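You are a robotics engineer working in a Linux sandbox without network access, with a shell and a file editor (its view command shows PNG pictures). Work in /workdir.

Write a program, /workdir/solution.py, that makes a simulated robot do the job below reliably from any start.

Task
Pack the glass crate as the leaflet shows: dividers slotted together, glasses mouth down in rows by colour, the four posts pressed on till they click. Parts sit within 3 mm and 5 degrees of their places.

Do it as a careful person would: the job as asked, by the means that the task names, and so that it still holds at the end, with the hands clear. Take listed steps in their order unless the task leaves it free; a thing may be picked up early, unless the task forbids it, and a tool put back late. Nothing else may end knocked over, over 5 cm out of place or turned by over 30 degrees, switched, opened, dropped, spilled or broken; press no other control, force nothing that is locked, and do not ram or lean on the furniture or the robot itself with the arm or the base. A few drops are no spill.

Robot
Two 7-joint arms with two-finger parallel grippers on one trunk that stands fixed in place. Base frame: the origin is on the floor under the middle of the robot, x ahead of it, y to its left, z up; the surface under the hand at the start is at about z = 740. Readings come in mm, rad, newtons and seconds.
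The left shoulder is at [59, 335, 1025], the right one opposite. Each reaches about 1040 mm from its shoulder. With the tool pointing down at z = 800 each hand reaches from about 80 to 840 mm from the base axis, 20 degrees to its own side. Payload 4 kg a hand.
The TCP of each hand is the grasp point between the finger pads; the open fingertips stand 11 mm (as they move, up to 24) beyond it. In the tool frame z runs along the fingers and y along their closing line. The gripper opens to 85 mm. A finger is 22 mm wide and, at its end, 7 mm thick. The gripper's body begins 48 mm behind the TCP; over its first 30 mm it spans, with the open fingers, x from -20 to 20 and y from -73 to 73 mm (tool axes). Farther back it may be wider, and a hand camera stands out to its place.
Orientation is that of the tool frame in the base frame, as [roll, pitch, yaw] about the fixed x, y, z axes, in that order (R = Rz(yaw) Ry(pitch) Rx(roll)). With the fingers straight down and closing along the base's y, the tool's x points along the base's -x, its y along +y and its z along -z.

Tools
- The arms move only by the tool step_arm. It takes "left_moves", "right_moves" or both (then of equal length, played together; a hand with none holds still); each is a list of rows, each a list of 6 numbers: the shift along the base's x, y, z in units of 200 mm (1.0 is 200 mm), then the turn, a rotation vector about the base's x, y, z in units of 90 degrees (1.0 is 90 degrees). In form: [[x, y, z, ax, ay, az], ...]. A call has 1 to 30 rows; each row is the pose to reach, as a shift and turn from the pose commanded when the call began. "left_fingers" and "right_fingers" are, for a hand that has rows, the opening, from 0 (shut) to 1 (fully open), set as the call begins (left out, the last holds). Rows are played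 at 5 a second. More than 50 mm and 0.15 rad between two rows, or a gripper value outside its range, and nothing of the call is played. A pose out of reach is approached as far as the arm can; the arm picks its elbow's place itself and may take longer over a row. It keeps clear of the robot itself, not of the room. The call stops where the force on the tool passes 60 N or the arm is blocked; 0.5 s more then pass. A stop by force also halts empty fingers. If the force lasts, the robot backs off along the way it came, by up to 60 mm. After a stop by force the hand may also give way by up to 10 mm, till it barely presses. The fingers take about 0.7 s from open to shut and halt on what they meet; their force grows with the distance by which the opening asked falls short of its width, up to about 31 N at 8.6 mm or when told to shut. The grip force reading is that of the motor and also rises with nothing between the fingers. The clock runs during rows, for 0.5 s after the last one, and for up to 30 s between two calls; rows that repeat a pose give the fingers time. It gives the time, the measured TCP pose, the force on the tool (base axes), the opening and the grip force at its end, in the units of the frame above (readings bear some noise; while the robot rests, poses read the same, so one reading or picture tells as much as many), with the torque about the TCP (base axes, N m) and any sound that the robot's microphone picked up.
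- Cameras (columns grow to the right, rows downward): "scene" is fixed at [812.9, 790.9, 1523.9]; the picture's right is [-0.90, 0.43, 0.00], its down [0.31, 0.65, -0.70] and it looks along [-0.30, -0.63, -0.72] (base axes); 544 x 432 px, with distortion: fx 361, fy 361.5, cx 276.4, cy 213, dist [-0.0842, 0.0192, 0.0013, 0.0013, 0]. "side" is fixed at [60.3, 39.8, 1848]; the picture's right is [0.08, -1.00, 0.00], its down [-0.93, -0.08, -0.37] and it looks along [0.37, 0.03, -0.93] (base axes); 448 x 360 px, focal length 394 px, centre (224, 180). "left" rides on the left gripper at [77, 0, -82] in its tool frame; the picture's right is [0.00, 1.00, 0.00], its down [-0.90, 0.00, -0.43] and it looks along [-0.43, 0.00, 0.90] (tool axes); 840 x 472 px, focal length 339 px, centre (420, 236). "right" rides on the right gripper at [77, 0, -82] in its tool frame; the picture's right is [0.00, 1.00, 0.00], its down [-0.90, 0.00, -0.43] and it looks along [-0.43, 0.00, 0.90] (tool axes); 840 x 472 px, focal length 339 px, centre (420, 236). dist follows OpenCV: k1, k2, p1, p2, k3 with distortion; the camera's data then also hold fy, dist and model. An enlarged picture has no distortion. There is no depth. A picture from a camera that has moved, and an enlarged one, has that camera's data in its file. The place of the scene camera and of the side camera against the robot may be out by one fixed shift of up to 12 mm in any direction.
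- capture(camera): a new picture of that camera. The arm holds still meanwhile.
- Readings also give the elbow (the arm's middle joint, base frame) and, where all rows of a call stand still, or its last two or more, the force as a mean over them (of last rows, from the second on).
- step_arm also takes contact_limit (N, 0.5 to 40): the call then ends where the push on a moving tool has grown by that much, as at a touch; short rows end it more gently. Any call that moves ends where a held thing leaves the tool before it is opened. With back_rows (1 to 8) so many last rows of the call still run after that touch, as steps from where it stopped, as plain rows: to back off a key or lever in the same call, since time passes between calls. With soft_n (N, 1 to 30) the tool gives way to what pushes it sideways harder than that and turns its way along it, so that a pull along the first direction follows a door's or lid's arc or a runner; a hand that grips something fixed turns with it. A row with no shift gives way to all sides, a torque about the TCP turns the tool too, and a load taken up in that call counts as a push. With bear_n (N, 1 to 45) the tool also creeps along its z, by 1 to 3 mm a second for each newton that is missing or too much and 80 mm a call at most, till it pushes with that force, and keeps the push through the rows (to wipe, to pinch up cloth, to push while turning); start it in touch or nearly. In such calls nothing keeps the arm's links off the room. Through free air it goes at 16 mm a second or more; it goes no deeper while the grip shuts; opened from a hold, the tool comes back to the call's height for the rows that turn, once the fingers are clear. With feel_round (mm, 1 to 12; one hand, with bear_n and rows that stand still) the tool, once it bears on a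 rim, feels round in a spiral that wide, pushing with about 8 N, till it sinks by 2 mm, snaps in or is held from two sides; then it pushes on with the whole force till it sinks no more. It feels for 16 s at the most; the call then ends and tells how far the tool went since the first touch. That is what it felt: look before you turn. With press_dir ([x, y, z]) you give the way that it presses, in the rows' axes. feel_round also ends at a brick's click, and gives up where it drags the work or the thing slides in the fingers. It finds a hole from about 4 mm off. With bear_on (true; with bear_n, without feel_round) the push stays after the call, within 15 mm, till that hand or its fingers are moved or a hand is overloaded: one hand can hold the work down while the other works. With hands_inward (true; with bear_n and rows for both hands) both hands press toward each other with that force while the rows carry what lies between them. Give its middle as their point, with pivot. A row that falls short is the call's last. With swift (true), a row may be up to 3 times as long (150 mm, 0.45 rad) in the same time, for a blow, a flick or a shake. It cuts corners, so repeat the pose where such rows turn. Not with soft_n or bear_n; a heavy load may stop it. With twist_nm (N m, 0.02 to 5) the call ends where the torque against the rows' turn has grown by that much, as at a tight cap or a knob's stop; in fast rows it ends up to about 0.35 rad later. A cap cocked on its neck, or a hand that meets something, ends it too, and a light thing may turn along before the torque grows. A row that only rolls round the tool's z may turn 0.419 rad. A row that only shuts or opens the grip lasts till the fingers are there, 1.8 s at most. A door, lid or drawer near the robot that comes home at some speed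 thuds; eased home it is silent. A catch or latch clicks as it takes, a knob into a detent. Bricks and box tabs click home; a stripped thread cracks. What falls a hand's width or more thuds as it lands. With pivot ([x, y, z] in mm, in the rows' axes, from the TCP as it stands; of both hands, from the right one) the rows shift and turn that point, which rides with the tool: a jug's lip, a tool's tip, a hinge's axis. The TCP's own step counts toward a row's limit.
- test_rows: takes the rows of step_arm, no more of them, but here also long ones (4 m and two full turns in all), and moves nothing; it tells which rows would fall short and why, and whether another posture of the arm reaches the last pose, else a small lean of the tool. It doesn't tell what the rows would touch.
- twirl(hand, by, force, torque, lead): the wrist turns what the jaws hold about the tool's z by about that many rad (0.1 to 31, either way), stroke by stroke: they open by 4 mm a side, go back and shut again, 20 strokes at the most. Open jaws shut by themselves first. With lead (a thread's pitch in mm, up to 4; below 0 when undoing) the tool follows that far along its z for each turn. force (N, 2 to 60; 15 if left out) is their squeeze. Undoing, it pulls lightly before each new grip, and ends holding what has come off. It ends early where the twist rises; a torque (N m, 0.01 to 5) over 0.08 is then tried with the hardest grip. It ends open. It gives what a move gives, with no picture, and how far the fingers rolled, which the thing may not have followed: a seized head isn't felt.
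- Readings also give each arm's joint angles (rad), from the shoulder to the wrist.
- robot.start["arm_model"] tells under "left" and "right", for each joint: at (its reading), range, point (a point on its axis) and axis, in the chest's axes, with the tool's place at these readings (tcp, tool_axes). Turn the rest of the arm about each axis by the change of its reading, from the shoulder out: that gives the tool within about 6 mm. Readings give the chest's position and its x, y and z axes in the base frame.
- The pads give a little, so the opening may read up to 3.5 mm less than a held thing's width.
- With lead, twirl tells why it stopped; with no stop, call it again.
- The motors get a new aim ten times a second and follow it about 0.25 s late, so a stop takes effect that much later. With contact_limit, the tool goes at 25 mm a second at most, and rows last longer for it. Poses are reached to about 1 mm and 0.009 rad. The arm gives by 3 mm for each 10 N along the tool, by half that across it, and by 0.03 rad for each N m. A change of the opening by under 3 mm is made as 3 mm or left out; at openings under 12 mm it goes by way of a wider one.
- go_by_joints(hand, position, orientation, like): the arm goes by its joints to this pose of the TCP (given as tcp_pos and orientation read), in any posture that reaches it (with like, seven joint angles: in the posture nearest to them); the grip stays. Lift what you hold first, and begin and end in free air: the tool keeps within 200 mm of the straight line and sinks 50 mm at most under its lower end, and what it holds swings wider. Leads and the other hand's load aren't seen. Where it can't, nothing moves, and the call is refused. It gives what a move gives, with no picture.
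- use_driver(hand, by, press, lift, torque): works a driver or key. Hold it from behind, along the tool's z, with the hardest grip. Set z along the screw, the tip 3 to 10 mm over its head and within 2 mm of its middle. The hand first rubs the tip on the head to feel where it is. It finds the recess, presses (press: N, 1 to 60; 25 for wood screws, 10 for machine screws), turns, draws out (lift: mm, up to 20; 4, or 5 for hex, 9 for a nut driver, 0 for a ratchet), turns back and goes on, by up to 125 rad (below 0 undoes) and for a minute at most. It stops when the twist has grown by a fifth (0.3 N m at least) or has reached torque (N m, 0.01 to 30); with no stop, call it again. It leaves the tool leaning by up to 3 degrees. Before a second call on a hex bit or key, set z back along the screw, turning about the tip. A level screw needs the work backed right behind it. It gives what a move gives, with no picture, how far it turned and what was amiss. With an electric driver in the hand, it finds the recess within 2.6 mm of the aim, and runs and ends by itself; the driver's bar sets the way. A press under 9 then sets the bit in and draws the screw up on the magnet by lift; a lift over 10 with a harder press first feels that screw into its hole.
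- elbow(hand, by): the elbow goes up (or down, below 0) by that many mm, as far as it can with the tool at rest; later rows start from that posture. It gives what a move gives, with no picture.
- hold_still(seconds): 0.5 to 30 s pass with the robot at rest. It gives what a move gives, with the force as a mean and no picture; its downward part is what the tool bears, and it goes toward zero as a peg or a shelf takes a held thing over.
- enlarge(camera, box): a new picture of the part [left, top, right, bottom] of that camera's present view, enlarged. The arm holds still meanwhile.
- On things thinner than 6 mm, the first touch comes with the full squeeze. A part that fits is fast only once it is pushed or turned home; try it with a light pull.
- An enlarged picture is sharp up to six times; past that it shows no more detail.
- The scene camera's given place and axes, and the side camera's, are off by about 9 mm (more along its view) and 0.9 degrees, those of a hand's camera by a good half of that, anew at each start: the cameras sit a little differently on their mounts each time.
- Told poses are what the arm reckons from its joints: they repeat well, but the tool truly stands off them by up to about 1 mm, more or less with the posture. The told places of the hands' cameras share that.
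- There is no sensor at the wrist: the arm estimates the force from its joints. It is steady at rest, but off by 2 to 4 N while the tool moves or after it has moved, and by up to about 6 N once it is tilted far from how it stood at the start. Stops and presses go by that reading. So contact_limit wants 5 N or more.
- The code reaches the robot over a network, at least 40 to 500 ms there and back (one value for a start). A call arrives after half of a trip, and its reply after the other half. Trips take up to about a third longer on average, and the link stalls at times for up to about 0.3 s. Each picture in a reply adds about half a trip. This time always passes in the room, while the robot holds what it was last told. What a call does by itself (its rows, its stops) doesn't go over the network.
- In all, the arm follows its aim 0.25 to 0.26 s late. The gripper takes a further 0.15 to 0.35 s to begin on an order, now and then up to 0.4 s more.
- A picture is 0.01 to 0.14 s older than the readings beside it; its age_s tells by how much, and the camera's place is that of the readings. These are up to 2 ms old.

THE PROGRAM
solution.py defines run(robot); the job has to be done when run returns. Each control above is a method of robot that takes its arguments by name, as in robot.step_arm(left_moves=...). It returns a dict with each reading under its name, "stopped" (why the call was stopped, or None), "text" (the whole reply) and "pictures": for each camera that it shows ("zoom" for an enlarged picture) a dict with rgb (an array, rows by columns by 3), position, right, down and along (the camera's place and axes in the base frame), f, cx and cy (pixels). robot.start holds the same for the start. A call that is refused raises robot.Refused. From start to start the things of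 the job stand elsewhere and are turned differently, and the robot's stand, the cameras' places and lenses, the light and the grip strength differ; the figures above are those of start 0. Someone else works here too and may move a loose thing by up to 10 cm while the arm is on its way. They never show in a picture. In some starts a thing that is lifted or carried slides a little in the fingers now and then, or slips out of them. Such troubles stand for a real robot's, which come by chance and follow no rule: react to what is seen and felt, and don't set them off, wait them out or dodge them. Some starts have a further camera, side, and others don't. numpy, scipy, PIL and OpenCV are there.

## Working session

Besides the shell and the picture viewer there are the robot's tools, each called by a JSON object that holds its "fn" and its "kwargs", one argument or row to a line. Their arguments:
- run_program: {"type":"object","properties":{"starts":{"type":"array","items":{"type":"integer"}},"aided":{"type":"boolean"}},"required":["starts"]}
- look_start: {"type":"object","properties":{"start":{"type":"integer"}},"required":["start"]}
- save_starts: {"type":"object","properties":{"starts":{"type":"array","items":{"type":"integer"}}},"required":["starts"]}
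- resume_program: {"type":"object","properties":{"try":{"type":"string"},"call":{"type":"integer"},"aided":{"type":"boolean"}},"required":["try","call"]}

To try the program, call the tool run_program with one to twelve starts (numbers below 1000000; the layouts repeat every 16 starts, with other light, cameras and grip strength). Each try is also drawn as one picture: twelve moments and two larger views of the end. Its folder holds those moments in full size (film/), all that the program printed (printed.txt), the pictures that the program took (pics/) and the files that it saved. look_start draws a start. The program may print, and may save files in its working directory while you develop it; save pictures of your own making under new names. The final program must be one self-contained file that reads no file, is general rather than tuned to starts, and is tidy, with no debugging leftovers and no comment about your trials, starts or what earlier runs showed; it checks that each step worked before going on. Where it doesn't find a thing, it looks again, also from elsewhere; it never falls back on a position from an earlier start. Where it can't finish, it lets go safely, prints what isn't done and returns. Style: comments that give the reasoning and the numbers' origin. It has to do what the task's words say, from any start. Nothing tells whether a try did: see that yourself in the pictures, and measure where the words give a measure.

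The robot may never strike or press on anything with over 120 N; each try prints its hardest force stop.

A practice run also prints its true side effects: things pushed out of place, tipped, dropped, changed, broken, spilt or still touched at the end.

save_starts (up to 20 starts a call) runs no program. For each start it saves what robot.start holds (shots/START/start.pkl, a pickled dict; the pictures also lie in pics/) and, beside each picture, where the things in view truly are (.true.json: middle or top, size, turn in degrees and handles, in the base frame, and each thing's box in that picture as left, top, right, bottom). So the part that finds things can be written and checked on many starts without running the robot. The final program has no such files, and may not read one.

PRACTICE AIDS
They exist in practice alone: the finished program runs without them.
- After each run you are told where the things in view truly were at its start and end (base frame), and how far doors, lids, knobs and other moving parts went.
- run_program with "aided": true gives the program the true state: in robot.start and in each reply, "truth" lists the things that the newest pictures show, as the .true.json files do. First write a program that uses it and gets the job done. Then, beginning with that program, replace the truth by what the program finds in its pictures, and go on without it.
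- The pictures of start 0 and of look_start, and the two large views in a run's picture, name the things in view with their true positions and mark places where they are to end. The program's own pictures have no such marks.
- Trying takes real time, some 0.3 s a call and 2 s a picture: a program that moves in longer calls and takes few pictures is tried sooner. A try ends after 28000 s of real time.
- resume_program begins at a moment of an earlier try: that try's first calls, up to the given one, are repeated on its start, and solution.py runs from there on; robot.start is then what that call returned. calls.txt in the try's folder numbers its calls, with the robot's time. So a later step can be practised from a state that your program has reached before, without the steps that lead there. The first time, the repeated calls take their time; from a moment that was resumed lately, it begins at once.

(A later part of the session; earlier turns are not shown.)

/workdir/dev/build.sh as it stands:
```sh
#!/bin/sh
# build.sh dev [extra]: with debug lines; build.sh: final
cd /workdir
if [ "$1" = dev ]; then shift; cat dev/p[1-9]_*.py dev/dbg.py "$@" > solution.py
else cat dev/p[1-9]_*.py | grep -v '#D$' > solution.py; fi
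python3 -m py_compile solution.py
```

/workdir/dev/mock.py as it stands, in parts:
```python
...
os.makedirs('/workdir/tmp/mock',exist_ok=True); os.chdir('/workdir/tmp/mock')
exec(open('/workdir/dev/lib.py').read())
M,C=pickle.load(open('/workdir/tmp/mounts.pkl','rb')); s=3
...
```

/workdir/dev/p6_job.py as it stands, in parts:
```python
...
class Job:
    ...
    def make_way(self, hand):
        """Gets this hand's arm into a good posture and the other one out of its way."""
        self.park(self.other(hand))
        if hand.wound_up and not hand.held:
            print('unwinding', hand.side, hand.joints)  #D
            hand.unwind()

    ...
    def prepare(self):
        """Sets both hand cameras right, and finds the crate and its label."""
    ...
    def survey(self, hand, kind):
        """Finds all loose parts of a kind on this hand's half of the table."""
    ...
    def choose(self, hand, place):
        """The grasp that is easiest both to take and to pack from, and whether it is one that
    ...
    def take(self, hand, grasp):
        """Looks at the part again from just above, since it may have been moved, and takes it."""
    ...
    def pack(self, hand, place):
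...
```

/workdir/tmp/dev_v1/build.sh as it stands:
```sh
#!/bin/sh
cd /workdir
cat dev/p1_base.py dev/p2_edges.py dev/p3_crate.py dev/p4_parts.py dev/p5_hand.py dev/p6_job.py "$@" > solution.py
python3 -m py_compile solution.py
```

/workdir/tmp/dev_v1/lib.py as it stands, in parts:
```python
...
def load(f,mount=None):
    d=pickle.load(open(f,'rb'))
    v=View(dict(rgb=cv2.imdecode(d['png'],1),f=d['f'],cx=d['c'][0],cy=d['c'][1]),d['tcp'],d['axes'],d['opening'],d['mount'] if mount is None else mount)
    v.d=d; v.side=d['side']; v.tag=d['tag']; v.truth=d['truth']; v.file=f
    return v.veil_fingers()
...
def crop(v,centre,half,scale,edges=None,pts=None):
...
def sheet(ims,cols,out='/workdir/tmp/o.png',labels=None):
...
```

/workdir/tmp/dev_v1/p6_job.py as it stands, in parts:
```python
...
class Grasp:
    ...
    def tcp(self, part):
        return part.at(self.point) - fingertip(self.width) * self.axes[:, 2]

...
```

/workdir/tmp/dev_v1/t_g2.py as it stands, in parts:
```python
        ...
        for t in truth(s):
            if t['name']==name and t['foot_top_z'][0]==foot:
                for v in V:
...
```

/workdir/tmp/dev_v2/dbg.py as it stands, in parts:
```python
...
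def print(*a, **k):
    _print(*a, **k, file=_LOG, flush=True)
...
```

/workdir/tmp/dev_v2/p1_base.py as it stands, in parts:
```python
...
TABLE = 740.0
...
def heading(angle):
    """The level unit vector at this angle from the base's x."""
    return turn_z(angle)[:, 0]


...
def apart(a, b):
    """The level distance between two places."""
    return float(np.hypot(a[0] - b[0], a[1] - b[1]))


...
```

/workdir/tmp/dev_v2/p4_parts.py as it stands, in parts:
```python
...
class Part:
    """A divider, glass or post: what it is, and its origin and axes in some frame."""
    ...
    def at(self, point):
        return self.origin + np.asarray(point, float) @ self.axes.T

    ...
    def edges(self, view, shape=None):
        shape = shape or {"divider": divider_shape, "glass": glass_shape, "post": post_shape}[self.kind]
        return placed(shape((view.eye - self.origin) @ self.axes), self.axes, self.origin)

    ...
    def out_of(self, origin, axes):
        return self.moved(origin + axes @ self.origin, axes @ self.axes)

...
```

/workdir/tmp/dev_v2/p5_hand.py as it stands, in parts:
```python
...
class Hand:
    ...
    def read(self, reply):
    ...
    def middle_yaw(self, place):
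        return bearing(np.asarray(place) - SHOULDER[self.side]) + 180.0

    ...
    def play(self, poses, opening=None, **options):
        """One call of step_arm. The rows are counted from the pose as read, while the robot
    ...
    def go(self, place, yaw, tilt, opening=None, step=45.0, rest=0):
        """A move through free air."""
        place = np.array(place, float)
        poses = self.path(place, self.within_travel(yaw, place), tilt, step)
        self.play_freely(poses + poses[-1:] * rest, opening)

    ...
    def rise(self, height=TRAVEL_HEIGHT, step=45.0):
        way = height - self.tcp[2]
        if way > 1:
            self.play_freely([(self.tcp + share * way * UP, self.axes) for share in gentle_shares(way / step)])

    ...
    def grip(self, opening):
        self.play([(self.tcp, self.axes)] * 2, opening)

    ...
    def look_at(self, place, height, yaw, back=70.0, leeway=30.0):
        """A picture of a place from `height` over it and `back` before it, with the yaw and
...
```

```bash
cd /workdir && cat > tmp/a.py <<'E'
exec(open('/workdir/dev/lib.py').read())
fs=sorted(glob.glob('runs/012_start38/w*_aim.pkl'))
ims=[]
for f in fs[-7:]:
    v=load(f)
    c=[t for t in v.truth if 'crate' in t['name']][0]
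    h=v.d['held']; p=Part('post','red',h['origin'],h['axes']).out_of(v.tcp,v.axes)
    P=[t for t in v.truth if 'post' in t['name'] and np.linalg.norm(t['centre']-p.middle)<40]
    print(f[-12:], v.d['time'], v.tcp, c['centre'], 'model middle',p.at((0,0,20.5)), [(t['centre'],t['tilt'],t['foot_top_z']) for t in P])
    if f in fs[-5:-1] or f==fs[-1]: ims.append(crop(v,(420,320),(110,110),2.2,p.edges(v)[p.edges(v)[:,1].any(axis=1)]))
sheet(ims,3)
E
python3 tmp/a.py;  awk '$1>838 && $1<885' runs/012_start38/joints.txt | grep left | sed 's/yaw \([0-9]*\) \[[^]]*\] \[[^]]*\]/\1/'
```

```text
w058_aim.pkl 668.0 [316.3  57.6 856. ] [435.0, -60.0, 768.0] model middle [321.94  55.86 839.42] [([321.0, 56.0, 839.0], 0, [819.0, 860.0])]
w061_aim.pkl 711.3 [550.   38.4 851.3] [435.0, -59.0, 768.0] model middle [561.18  25.93 839.36] []
w064_aim.pkl 762.9 [ 327.5 -159.7  850.5] [435.0, -59.0, 768.0] model middle [ 342.34 -169.42  838.84] []
w068_aim.pkl 853.2 [ 537.1 -173.5  850.6] [435.0, -59.0, 768.0] model middle [ 548.6  -186.41  839.12] [([549.0, -187.0, 839.0], 1, [819.0, 860.0])]
w069_aim.pkl 881.9 [ 537.6 -174.2  862. ] [459.0, -89.0, 768.0] model middle [ 548.23 -186.03  836.44] [([548.0, -186.0, 850.0], 7, [828.0, 872.0])]
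w071_aim.pkl 895.7 [ 562.5 -206.9  865.4] [459.0, -89.0, 768.0] model middle [ 572.82 -218.5   839.56] [([573.0, -219.0, 852.0], 4, [831.0, 874.0])]
w077_aim.pkl 979.5 [ 561.7 -204.6  850.5] [454.0, -84.0, 768.0] model middle [ 573.15 -217.64  838.42] [([573.0, -218.0, 839.0], 0, [818.0, 859.0])]
838.9 left [377.4 278.5 826.2] 90 [-2.5  2.5  0.3] 32.4
841.9 left [376.1 279.2 776.1] 90 [-2.3  1.3  0.5] 32.4
843.5 left [376.1 279.3 776.2] 90 [-2.   1.2  0.4] 21.6
845.2 left [376.6 278.8 795.9] 90 [-2.7  2.6 -0.2] 21.6
847.0 left [376.  279.  900.5] 90 [-1.3  1.7  0.1] 21.6
851.2 left [ 537.8 -174.5  900. ] 132 [-2.6  0.5  0.1] 21.6
853.2 left [ 537.1 -173.5  850.6] 132 [-2.2  0.3  0.4] 21.6
855.7 left [ 523.8 -159.5  865. ] 132 [-0.8  0.8 -0.5] 21.6
857.1 left [ 524.  -158.6  865. ] 132 [-0.6  0.8  0.1] 21.6
858.8 left [ 524.1 -158.9  848.1] 132 [-1.1  1.  -0.1] 21.6
860.4 left [ 524.4 -158.4  849. ] 132 [-1.2  0.6 -0.3] 21.6
861.8 left [ 524.  -160.1  848.8] 132 [-0.7  0.2  0. ] 21.6
866.0 left [ 524.3 -159.8  826.7] 132 [-2.3  0.6  3.7] 21.6
870.1 left [ 525.2 -160.6  822. ] 132 [-0.7 -2.3  1.4] 21.6
873.7 left [ 525.2 -160.4  821.8] 132 [-5.5  5.3 19.5] 21.6
875.9 left [ 523.7 -158.8  848.8] 132 [-2.1  2.9 -7.8] 21.6
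878.3 left [ 524.  -159.3  904. ] 132 [-1.4 -0.3 -6.8] 21.6
879.5 left [ 538.5 -176.7  902.4] 131 [-1.8 -0.4  0. ] 21.6
881.9 left [ 537.6 -174.2  862. ] 132 [-1.7  0.5  1. ] 21.6
884.0 left [ 537.8 -174.4  900.9] 132 [-1.5  0.8 -0.2] 21.6
```

View /workdir/tmp/o.png

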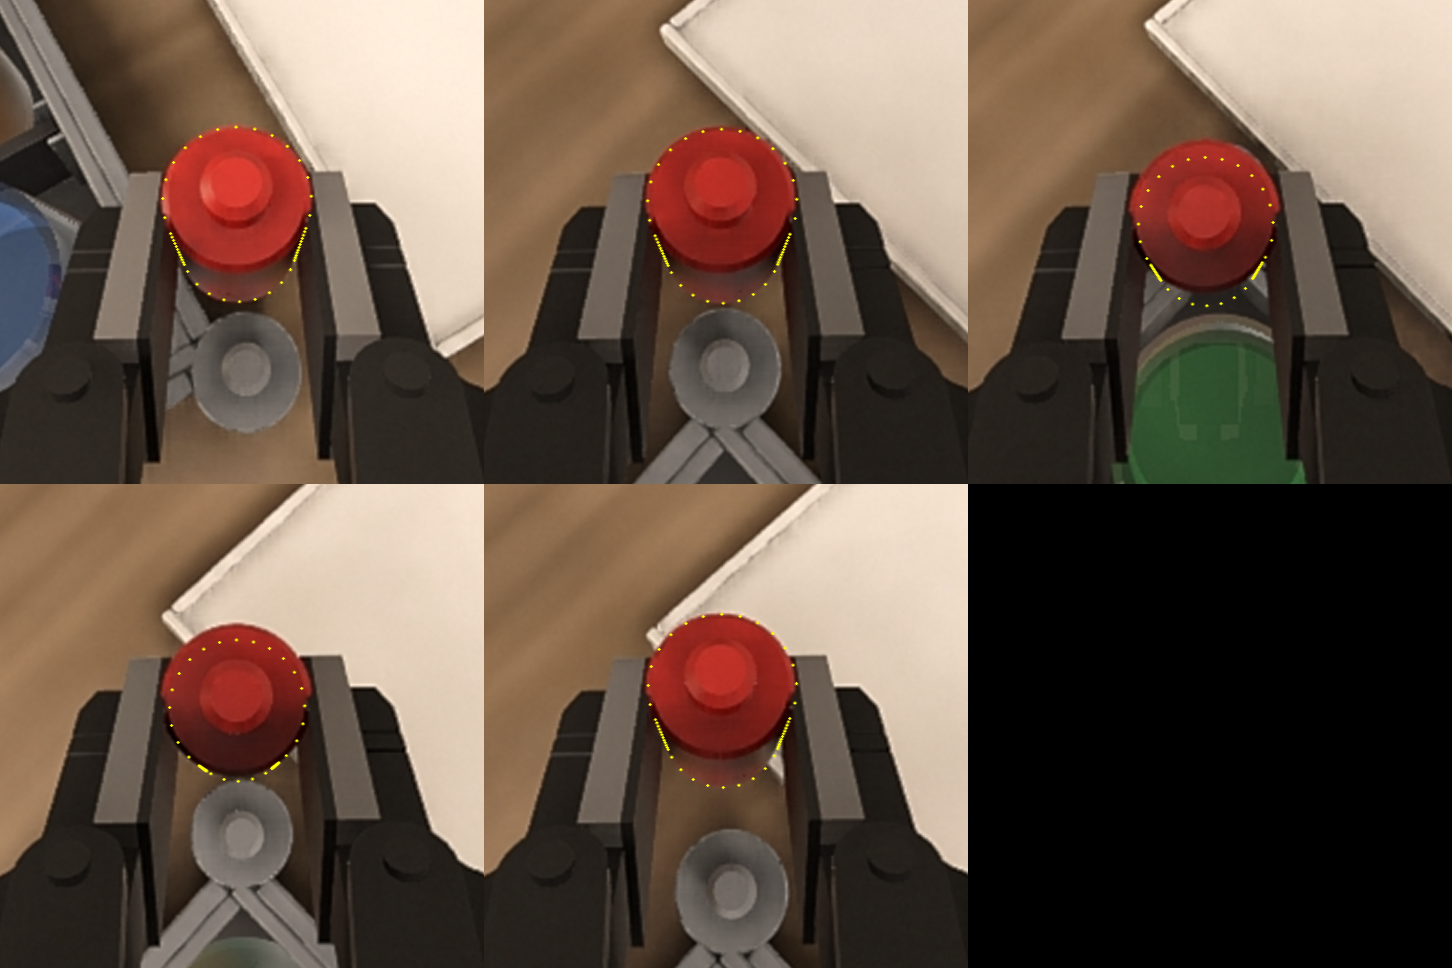

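```bash
cd /workdir && cat > dev/exp6.py <<'E'

def run(robot):
    job = Job(robot)
    job.prepare()
    job.survey(job.left, "divider")
    rng = np.random.default_rng(int(job.crate[0] * 100))
    def around(hand, spot):
        for yaw in (180, 110, 250):
            hand.look_at((*spot[:2], TABLE), 270, yaw + hand.middle_yaw(spot) - 180, 110)
    def drop(hand, place, spot, tilt, swing, z=900):
        job.make_way(hand)
        grasp, _ = job.choose(hand, place)
        job.take(hand, grasp)
        spot = hand.tcp.copy() if spot is None else np.r_[spot[:2], z]
        spot[:2] += rng.uniform(-12, 12, 2)
        hand.go(spot, hand.yaw + rng.uniform(-25, 25), tilt)
        hand.held = None
        way = swing * heading(rng.uniform(0, 360))
        hand.play([(hand.tcp + s * way, hand.axes) for s in np.linspace(0.15, 1, 7)], 85)
        robot.hold_still(seconds=1.0)
        around(hand, spot)
    L, R, P = job.left, job.right, job.places
    mid = (job.crate[:2] + job.tray.origin[:2]) / 2
    steps = [lambda: job.pack(L, P[0]),
             lambda: drop(L, P[1], mid + [0, 30], 0, 60),
             lambda: drop(L, P[2], None, 0, 40),
             lambda: drop(L, P[3], job.crate if rng.random() < .5 else None, 10, 50),
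             lambda: job.survey(L, "post"),
             lambda: drop(L, P[13], job.crate[:2] + [0, 90], 0, 30),
             lambda: job.survey(R, "glass"),
             lambda: drop(R, P[4], None, -20, 80),
             lambda: drop(R, P[7], None, -45, 40),
             lambda: job.survey(R, "glass"),
             lambda: drop(R, P[10], job.crate[:2] + [0, -50], -15, 40),
             lambda: drop(R, P[7], None, 25, 90),
             lambda: job.survey(R, "glass")]
    for step in steps:
        try:
            step()
        except Setback as s:
            print('Setback', s)
            for h in (L, R):
                try:
                    h.held = None; h.grip(85); h.rise()
                except Setback: pass
E
sh dev/build.sh dev dev/exp6.py
```

```text
(no output)
```

{"fn": "run_program", "kwargs": {
  "starts": [0,1,2,3,4,5],
  "aided": true
}}

```text
start 0: the program ran to its end; ended at 510 s after 240 calls; force stops 0; side effects: none; picture: runs/013_start0/film.png
truly, at the start (base frame, mm): glass crate middle [470.0, 57.0, 768.0], turned 2.0 degrees; white divider middle [473.0, 340.0, 766.0], turned -94.0 degrees; black divider middle [583.0, 332.0, 766.0], turned -94.0 degrees; white divider middle [418.0, 344.0, 766.0], turned -94.0 degrees; black divider middle [528.0, 336.0, 766.0], turned -94.0 degrees; green glass middle [337.0, -124.0, 781.0], turned -113.0 degrees; green glass middle [440.0, -313.0, 781.0], turned -90.0 degrees; green glass middle [690.0, -284.0, 773.0], turned -149.0 degrees; orange glass middle [340.0, -313.0, 781.0], turned -90.0 degrees; orange glass middle [440.0, -137.0, 781.0], turned -90.0 degrees; orange glass middle [540.0, -137.0, 781.0], turned -90.0 degrees; blue glass middle [340.0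, -225.0, 781.0], turned -90.0 degrees; blue glass middle [440.0, -225.0, 781.0], turned -90.0 degrees; blue glass middle [509.0, -321.0, 781.0], turned -94.0 degrees; stacking post middle [392.0, 432.0, 759.0], turned 108.0 degrees; stacking post middle [374.0, 356.0, 759.0], turned -83.0 degrees
truly, at the end (base frame, mm): glass crate middle [470.0, 57.0, 768.0], turned 2.0 degrees; white divider middle [466.0, 219.0, 775.0], turned -107.0 degrees; black divider middle [520.0, 49.0, 770.0], turned -72.0 degrees; white divider middle [437.0, 56.0, 765.0], turned 92.0 degrees; black divider middle [521.0, 345.0, 762.0], turned -85.0 degrees; green glass middle [337.0, -124.0, 781.0], turned -113.0 degrees; green glass middle [464.0, -284.0, 781.0], turned -67.0 degrees; green glass middle [690.0, -284.0, 773.0], turned -149.0 degrees; orange glass middle [340.0, -313.0, 781.0], turned -90.0 degrees; orange glass middle [413.0, -144.0, 773.0], turned -57.0 degrees; orange glass middle [510.0, -168.0, 781.0], turned -64.0 degrees; blue glass middle [340.0, -225.0, 781.0], turned -90.0 degrees; blue glass middle [440.0, -225.0, 781.0], turned -90.0 degrees; blue glass middle [480.0, 16.0, 771.0], turned -50.0 degrees; stacking post middle [539.0, 140.0, 758.0], turned -73.0 degrees; stacking post middle [376.0, 356.0, 759.0], turned -8.0 degrees

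start 1: the program ran to its end; ended at 512 s after 236 calls; force stops 0; side effects: none; picture: runs/013_start1/film.png
truly, at the start (base frame, mm): glass crate middle [413.0, -106.0, 768.0], turned -91.0 degrees; white divider middle [418.0, 232.0, 766.0], turned -83.0 degrees; black divider middle [527.0, 246.0, 766.0], turned -83.0 degrees; white divider middle [364.0, 225.0, 766.0], turned -83.0 degrees; black divider middle [473.0, 239.0, 766.0], turned -83.0 degrees; green glass middle [263.0, -292.0, 781.0], turned -90.0 degrees; green glass middle [363.0, -469.0, 781.0], turned -90.0 degrees; green glass middle [492.0, -382.0, 781.0], turned -5.0 degrees; orange glass middle [263.0, -468.0, 781.0], turned -90.0 degrees; orange glass middle [379.0, -277.0, 781.0], turned 106.0 degrees; orange glass middle [589.0, -272.0, 773.0], turned 3.0 degrees; blue glass middle [263.0, -380.0, 781.0], turned -90.0 degrees; blue glass middle [363.0, -381.0, 781.0], turned -90.0 degrees; blue glass middle [463.0, -469.0, 781.0], turned -90.0 degrees; stacking post middle [316.0, 333.0, 759.0], turned -112.0 degrees; stacking post middle [266.0, 278.0, 759.0], turned 98.0 degrees
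truly, at the end (base frame, mm): glass crate middle [413.0, -106.0, 768.0], turned -91.0 degrees; white divider middle [421.0, 110.0, 755.0], turned -92.0 degrees; black divider middle [537.0, 248.0, 773.0], turned -85.0 degrees; white divider middle [414.0, -74.0, 765.0], turned -1.0 degrees; black divider middle [478.0, 230.0, 766.0], turned -62.0 degrees; green glass middle [263.0, -292.0, 781.0], turned -90.0 degrees; green glass middle [363.0, -469.0, 781.0], turned -90.0 degrees; green glass middle [488.0, -355.0, 781.0], turned -15.0 degrees; orange glass middle [263.0, -468.0, 781.0], turned -90.0 degrees; orange glass middle [340.0, -271.0, 783.0], turned 115.0 degrees; orange glass middle [569.0, -266.0, 765.0], turned 120.0 degrees; blue glass middle [263.0, -380.0, 781.0], turned -90.0 degrees; blue glass middle [363.0, -381.0, 781.0], turned -90.0 degrees; blue glass middle [474.0, -176.0, 788.0], turned -84.0 degrees; stacking post middle [316.0, 333.0, 759.0], turned -112.0 degrees; stacking post middle [378.0, -34.0, 758.0], turned 164.0 degrees

start 2: the program ran to its end; ended at 487 s after 221 calls; force stops 0; side effects: gc glass10 on the floor; picture: runs/013_start2/film.png
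truly, at the start (base frame, mm): glass crate middle [538.0, 66.0, 768.0], turned -8.0 degrees; white divider middle [560.0, 364.0, 766.0], turned -87.0 degrees; black divider middle [669.0, 370.0, 766.0], turned -87.0 degrees; white divider middle [505.0, 361.0, 766.0], turned -87.0 degrees; black divider middle [614.0, 367.0, 766.0], turned -87.0 degrees; green glass middle [411.0, -143.0, 781.0], turned -179.0 degrees; green glass middle [610.0, -389.0, 773.0], turned 170.0 degrees; green glass middle [640.0, -225.0, 781.0], turned -90.0 degrees; orange glass middle [439.0, -387.0, 773.0], turned 131.0 degrees; orange glass middle [540.0, -137.0, 781.0], turned -90.0 degrees; orange glass middle [640.0, -137.0, 781.0], turned -90.0 degrees; blue glass middle [452.0, -251.0, 781.0], turned -91.0 degrees; blue glass middle [565.0, -228.0, 781.0], turned 23.0 degrees; blue glass middle [863.0, -226.0, 773.0], turned -130.0 degrees; stacking post middle [347.0, 515.0, 751.0], turned 134.0 degrees; stacking post middle [409.0, 348.0, 759.0], turned 110.0 degrees
truly, at the end (base frame, mm): glass crate middle [538.0, 65.0, 768.0], turned -8.0 degrees; white divider middle [559.0, 256.0, 758.0], turned -67.0 degrees; black divider middle [545.0, 91.0, 772.0], turned -104.0 degrees; white divider middle [504.0, 361.0, 766.0], turned -87.0 degrees; black divider middle [588.0, 363.0, 750.0], turned -86.0 degrees; green glass middle [425.0, -121.0, 781.0], turned 165.0 degrees; green glass middle [610.0, -389.0, 773.0], turned 170.0 degrees; green glass middle [640.0, -225.0, 781.0], turned -90.0 degrees; orange glass middle [-57.0, -326.0, 25.0], turned 79.0 degrees; orange glass middle [540.0, -137.0, 781.0], turned -90.0 degrees; orange glass middle [629.0, -150.0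, 773.0], turned -94.0 degrees; blue glass middle [585.0, -3.0, 772.0], turned -110.0 degrees; blue glass middle [565.0, -228.0, 781.0], turned 23.0 degrees; blue glass middle [863.0, -226.0, 773.0], turned -130.0 degrees; stacking post middle [582.0, 171.0, 756.0], turned -98.0 degrees; stacking post middle [411.0, 349.0, 759.0], turned 21.0 degrees

start 3: the program ran to its end; ended at 487 s after 235 calls; force stops 0; side effects: none; picture: runs/013_start3/film.png
truly, at the start (base frame, mm): glass crate middle [517.0, 10.0, 768.0], turned -89.0 degrees; white divider middle [550.0, 339.0, 766.0], turned -95.0 degrees; black divider middle [660.0, 330.0, 766.0], turned -95.0 degrees; white divider middle [496.0, 344.0, 766.0], turned -95.0 degrees; black divider middle [605.0, 335.0, 766.0], turned -95.0 degrees; green glass middle [428.0, -208.0, 781.0], turned -88.0 degrees; green glass middle [533.0, -381.0, 781.0], turned -88.0 degrees; green glass middle [748.0, -127.0, 773.0], turned -103.0 degrees; orange glass middle [433.0, -384.0, 781.0], turned -88.0 degrees; orange glass middle [528.0, -205.0, 781.0], turned -88.0 degrees; orange glass middle [628.0, -202.0, 781.0], turned -88.0 degrees; blue glass middle [419.0, -303.0, 781.0], turned 54.0 degrees; blue glass middle [530.0, -293.0, 781.0], turned -88.0 degrees; blue glass middle [660.0, -347.0, 781.0], turned 56.0 degrees; stacking post middle [407.0, 445.0, 759.0], turned -70.0 degrees; stacking post middle [439.0, 356.0, 759.0], turned 6.0 degrees
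truly, at the end (base frame, mm): glass crate middle [517.0, 10.0, 768.0], turned -89.0 degrees; white divider middle [559.0, 178.0, 772.0], turned -62.0 degrees; black divider middle [510.0, 9.0, 780.0], turned -97.0 degrees; white divider middle [516.0, 42.0, 765.0], turned -179.0 degrees; black divider middle [633.0, 321.0, 750.0], turned -95.0 degrees; green glass middle [453.0, -186.0, 783.0], turned -83.0 degrees; green glass middle [533.0, -381.0, 781.0], turned -88.0 degrees; green glass middle [748.0, -127.0, 773.0], turned -103.0 degrees; orange glass middle [433.0, -384.0, 781.0], turned -88.0 degrees; orange glass middle [528.0, -222.0, 773.0], turned -39.0 degrees; orange glass middle [614.0, -221.0, 781.0], turned -84.0 degrees; blue glass middle [419.0, -303.0, 781.0], turned 54.0 degrees; blue glass middle [530.0, -293.0, 781.0], turned -88.0 degrees; blue glass middle [551.0, 14.0, 771.0], turned -89.0 degrees; stacking post middle [407.0, 445.0, 759.0], turned -70.0 degrees; stacking post middle [518.0, 121.0, 760.0], turned -111.0 degrees

start 4: the program ran to its end; ended at 428 s after 220 calls; force stops 0; side effects: none; picture: runs/013_start4/film.png
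truly, at the start (base frame, mm): glass crate middle [501.0, 82.0, 768.0], turned 4.0 degrees; white divider middle [572.0, 376.0, 766.0], turned -96.0 degrees; black divider middle [681.0, 363.0, 766.0], turned -96.0 degrees; white divider middle [517.0, 382.0, 766.0], turned -96.0 degrees; black divider middle [626.0, 369.0, 766.0], turned -96.0 degrees; green glass middle [465.0, -128.0, 781.0], turned -86.0 degrees; green glass middle [611.0, -389.0, 773.0], turned 5.0 degrees; green glass middle [762.0, -250.0, 773.0], turned 152.0 degrees; orange glass middle [478.0, -304.0, 781.0], turned -86.0 degrees; orange glass middle [565.0, -121.0, 781.0], turned -86.0 degrees; orange glass middle [754.0, -147.0, 773.0], turned -161.0 degrees; blue glass middle [471.0, -216.0, 781.0], turned -86.0 degrees; blue glass middle [571.0, -209.0, 781.0], turned -86.0 degrees; blue glass middle [678.0, -289.0, 781.0], turned -86.0 degrees; stacking post middle [437.0, 497.0, 759.0], turned -176.0 degrees; stacking post middle [451.0, 420.0, 768.0], turned -96.0 degrees
truly, at the end (base frame, mm): glass crate middle [501.0, 82.0, 768.0], turned 4.0 degrees; white divider middle [515.0, 256.0, 775.0], turned -100.0 degrees; black divider middle [691.0, 346.0, 752.0], turned -57.0 degrees; white divider middle [469.0, 79.0, 765.0], turned 94.0 degrees; black divider middle [600.0, 377.0, 756.0], turned -94.0 degrees; green glass middle [465.0, -128.0, 781.0], turned -86.0 degrees; green glass middle [674.0, -404.0, 773.0], turned 7.0 degrees; green glass middle [762.0, -250.0, 773.0], turned 152.0 degrees; orange glass middle [473.0, -282.0, 781.0], turned -73.0 degrees; orange glass middle [565.0, -121.0, 781.0], turned -86.0 degrees; orange glass middle [754.0, -147.0, 773.0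], turned -161.0 degrees; blue glass middle [471.0, -216.0, 781.0], turned -86.0 degrees; blue glass middle [517.0, 53.0, 780.0], turned -103.0 degrees; blue glass middle [678.0, -289.0, 781.0], turned -86.0 degrees; stacking post middle [437.0, 497.0, 759.0], turned -176.0 degrees; stacking post middle [408.0, 300.0, 759.0], turned 141.0 degrees

start 5: the program ran to its end; ended at 477 s after 234 calls; force stops 0; side effects: none; picture: runs/013_start5/film.png
truly, at the start (base frame, mm): glass crate middle [417.0, 114.0, 768.0], turned -85.0 degrees; white divider middle [455.0, 414.0, 766.0], turned -91.0 degrees; black divider middle [565.0, 412.0, 766.0], turned -91.0 degrees; white divider middle [400.0, 415.0, 766.0], turned -91.0 degrees; black divider middle [510.0, 413.0, 766.0], turned -91.0 degrees; green glass middle [329.0, -84.0, 781.0], turned -139.0 degrees; green glass middle [439.0, -281.0, 781.0], turned -96.0 degrees; green glass middle [547.0, -203.0, 781.0], turned -96.0 degrees; orange glass middle [339.0, -271.0, 781.0], turned -96.0 degrees; orange glass middle [456.0, -106.0, 781.0], turned -96.0 degrees; orange glass middle [556.0, -116.0, 781.0], turned -96.0 degrees; blue glass middle [348.0, -183.0, 781.0], turned -96.0 degrees; blue glass middle [418.0, -185.0, 781.0], turned 176.0 degrees; blue glass middle [538.0, -291.0, 781.0], turned -96.0 degrees; stacking post middle [394.0, 575.0, 751.0], turned 73.0 degrees; stacking post middle [331.0, 446.0, 768.0], turned -91.0 degrees
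truly, at the end (base frame, mm): glass crate middle [417.0, 114.0, 768.0], turned -84.0 degrees; white divider middle [439.0, 280.0, 789.0], turned -80.0 degrees; black divider middle [405.0, 106.0, 786.0], turned -79.0 degrees; white divider middle [415.0, 147.0, 765.0], turned -174.0 degrees; black divider middle [508.0, 404.0, 756.0], turned -113.0 degrees; green glass middle [329.0, -84.0, 781.0], turned -139.0 degrees; green glass middle [439.0, -281.0, 781.0], turned -96.0 degrees; green glass middle [557.0, -194.0, 781.0], turned -82.0 degrees; orange glass middle [339.0, -271.0, 781.0], turned -96.0 degrees; orange glass middle [447.0, -105.0, 773.0], turned -50.0 degrees; orange glass middle [516.0, -141.0, 781.0], turned -94.0 degrees; blue glass middle [348.0, -183.0, 781.0], turned -96.0 degrees; blue glass middle [418.0, -185.0, 781.0], turned 176.0 degrees; blue glass middle [479.0, 65.0, 772.0], turned -64.0 degrees; stacking post middle [394.0, 575.0, 751.0], turned 73.0 degrees; stacking post middle [448.0, 187.0, 758.0], turned -139.0 degrees
```

```bash
cd /workdir && grep -h "heard" runs/013*/log.txt | sed 's/.*heard/heard/' | sort | uniq -c; cat > tmp/a.py <<'E'
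exec(open('/workdir/dev/lib.py').read())
import os
os.makedirs('tmp/drops',exist_ok=True)
ims=[];lab=[];G=[]
for s in range(6):
    fs=sorted(glob.glob(f'runs/013_start{s}/w*_around.pkl'))
    for k in range(0,len(fs),3):
        vs=[load(f) for f in fs[k:k+3]]
        prev=load(glob.glob(f'runs/013_start{s}/w%03d_*'%(int(fs[k].split('/w')[-1][:3])-1))[0])
        B=[(t['name'],t['centre']) for t in prev.truth]
        # the part that was under the hand before
        was=min((t for t in prev.truth if 'crate' not in t['name']),key=lambda t:apart(t['centre'],prev.tcp))
        new=[t for t in vs[0].truth if t['name']==was['name'] and all(n!=t['name'] or np.linalg.norm(np.subtract(c,t['centre']))>3 for n,c in B)]
        if not new: continue
        spot=np.mean([v.eye for v in vs],axis=0)
        t=min(new,key=lambda t:apart(t['centre'],spot))
        G.append((s,fs[k:k+3],t))
        print(len(G)-1,s,t['name'],t['centre'],t['yaw'],t['tilt'],t['foot_top_z'])
pickle.dump(G,open('tmp/drops/G.pkl','wb'))
for i,(s,fs,t) in enumerate(G):
    if 'divider' in t['name']:
        ims.append(crop(load(fs[0]),t['centre'],(150,95),0.85)); lab.append(f"{i} {t['tilt']}")
sheet(ims,5,labels=lab)
E
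python3 tmp/a.py
```

```text
     17 heard: thud
      1 heard: thud, thud
0 0 white divider [472.0, 212.0, 777.0] -105.0 86 [753.0, 800.0]
1 0 black divider [521.0, 345.0, 762.0] -85.0 90 [760.0, 764.0]
2 0 black divider [499.0, 41.0, 771.0] -77.0 93 [747.0, 795.0]
3 0 stacking post [502.0, 135.0, 771.0] -14.0 15 [749.0, 794.0]
4 0 green glass [464.0, -284.0, 781.0] -67.0 0 [748.0, 814.0]
5 0 orange glass [413.0, -144.0, 773.0] -57.0 96 [732.0, 814.0]
6 0 blue glass [480.0, 16.0, 771.0] -50.0 96 [735.0, 807.0]
7 0 orange glass [510.0, -168.0, 781.0] -64.0 0 [748.0, 814.0]
8 1 white divider [421.0, 110.0, 755.0] -92.0 90 [740.0, 771.0]
9 1 black divider [478.0, 230.0, 766.0] -62.0 0 [748.0, 784.0]
10 1 black divider [537.0, 248.0, 773.0] -85.0 4 [748.0, 798.0]
11 1 stacking post [378.0, -34.0, 758.0] 164.0 90 [742.0, 774.0]
12 1 green glass [488.0, -355.0, 781.0] -15.0 0 [748.0, 814.0]
13 1 orange glass [569.0, -266.0, 765.0] 120.0 96 [730.0, 799.0]
14 1 blue glass [474.0, -176.0, 788.0] -84.0 53 [737.0, 838.0]
15 1 orange glass [340.0, -271.0, 783.0] 115.0 4 [747.0, 818.0]
16 2 white divider [554.0, 247.0, 772.0] -71.0 86 [748.0, 796.0]
17 2 black divider [588.0, 363.0, 750.0] -86.0 90 [748.0, 752.0]
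18 2 black divider [551.0, 84.0, 771.0] -100.0 89 [747.0, 796.0]
19 2 stacking post [582.0, 171.0, 756.0] -98.0 89 [741.0, 771.0]
20 2 green glass [425.0, -121.0, 781.0] 165.0 0 [748.0, 814.0]
21 2 orange glass [629.0, -150.0, 773.0] -94.0 96 [735.0, 810.0]
22 2 blue glass [585.0, -3.0, 772.0] -110.0 96 [739.0, 804.0]
23 2 orange glass [-57.0, -326.0, 25.0] 79.0 96 [-15.0, 65.0]
24 3 white divider [558.0, 178.0, 772.0] -63.0 96 [748.0, 797.0]
25 3 black divider [633.0, 321.0, 750.0] -95.0 90 [748.0, 752.0]
26 3 black divider [511.0, 9.0, 779.0] -98.0 8 [751.0, 808.0]
27 3 stacking post [518.0, 121.0, 760.0] -111.0 0 [740.0, 781.0]
28 3 green glass [453.0, -186.0, 783.0] -83.0 4 [748.0, 817.0]
29 3 orange glass [528.0, -222.0, 773.0] -39.0 96 [733.0, 813.0]
30 3 blue glass [551.0, 14.0, 771.0] -89.0 96 [735.0, 807.0]
31 3 orange glass [614.0, -221.0, 781.0] -84.0 0 [748.0, 814.0]
32 4 white divider [515.0, 255.0, 775.0] -100.0 93 [754.0, 796.0]
33 4 black divider [600.0, 377.0, 756.0] -94.0 110 [748.0, 764.0]
34 4 black divider [691.0, 346.0, 752.0] -57.0 89 [748.0, 757.0]
35 4 stacking post [408.0, 300.0, 759.0] 141.0 90 [747.0, 771.0]
36 4 blue glass [517.0, 53.0, 780.0] -103.0 0 [747.0, 813.0]
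37 4 orange glass [473.0, -282.0, 781.0] -73.0 0 [748.0, 814.0]
38 5 white divider [439.0, 280.0, 789.0] -80.0 15 [747.0, 831.0]
39 5 black divider [509.0, 404.0, 756.0] -113.0 68 [748.0, 765.0]
40 5 black divider [403.0, 104.0, 786.0] -83.0 90 [781.0, 791.0]
41 5 stacking post [447.0, 187.0, 758.0] -139.0 90 [746.0, 770.0]
42 5 green glass [557.0, -194.0, 781.0] -82.0 0 [748.0, 814.0]
43 5 orange glass [447.0, -105.0, 773.0] -50.0 96 [731.0, 814.0]
44 5 blue glass [479.0, 65.0, 772.0] -64.0 96 [730.0, 813.0]
45 5 orange glass [516.0, -141.0, 781.0] -94.0 0 [748.0, 814.0]
```

View /workdir/tmp/o.png

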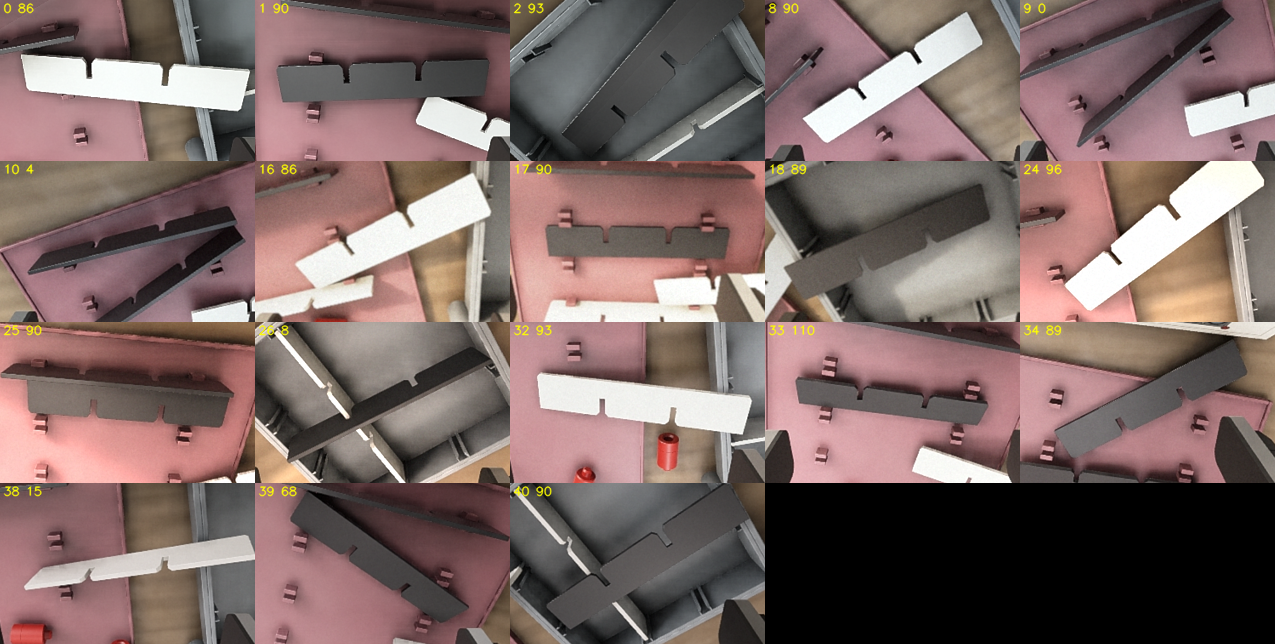

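```bash
cd /workdir && cat > tmp/a.py <<'E'
exec(open('/workdir/dev/lib.py').read())
G=pickle.load(open('tmp/drops/G.pkl','rb'))
ims=[];lab=[]
for i in (5,13,21,29,43,6,14,22,30,44):
    s,fs,t=G[i]
    for f in fs[:2]:
        v=load(f); ims.append(crop(v,t['centre'],60,1.3)); lab.append(f"{i} {t['tilt']}")
for i in (3,11,19,41):
    s,fs,t=G[i]
    v=load(fs[0]); ims.append(crop(v,t['centre'],60,1.3)); lab.append(f"{i} {t['tilt']}")
sheet(ims,8,labels=lab); print(cv2.__version__, hasattr(cv2,'createLineSegmentDetector'))
E
python3 tmp/a.py
```

```text
4.12.0 True
```

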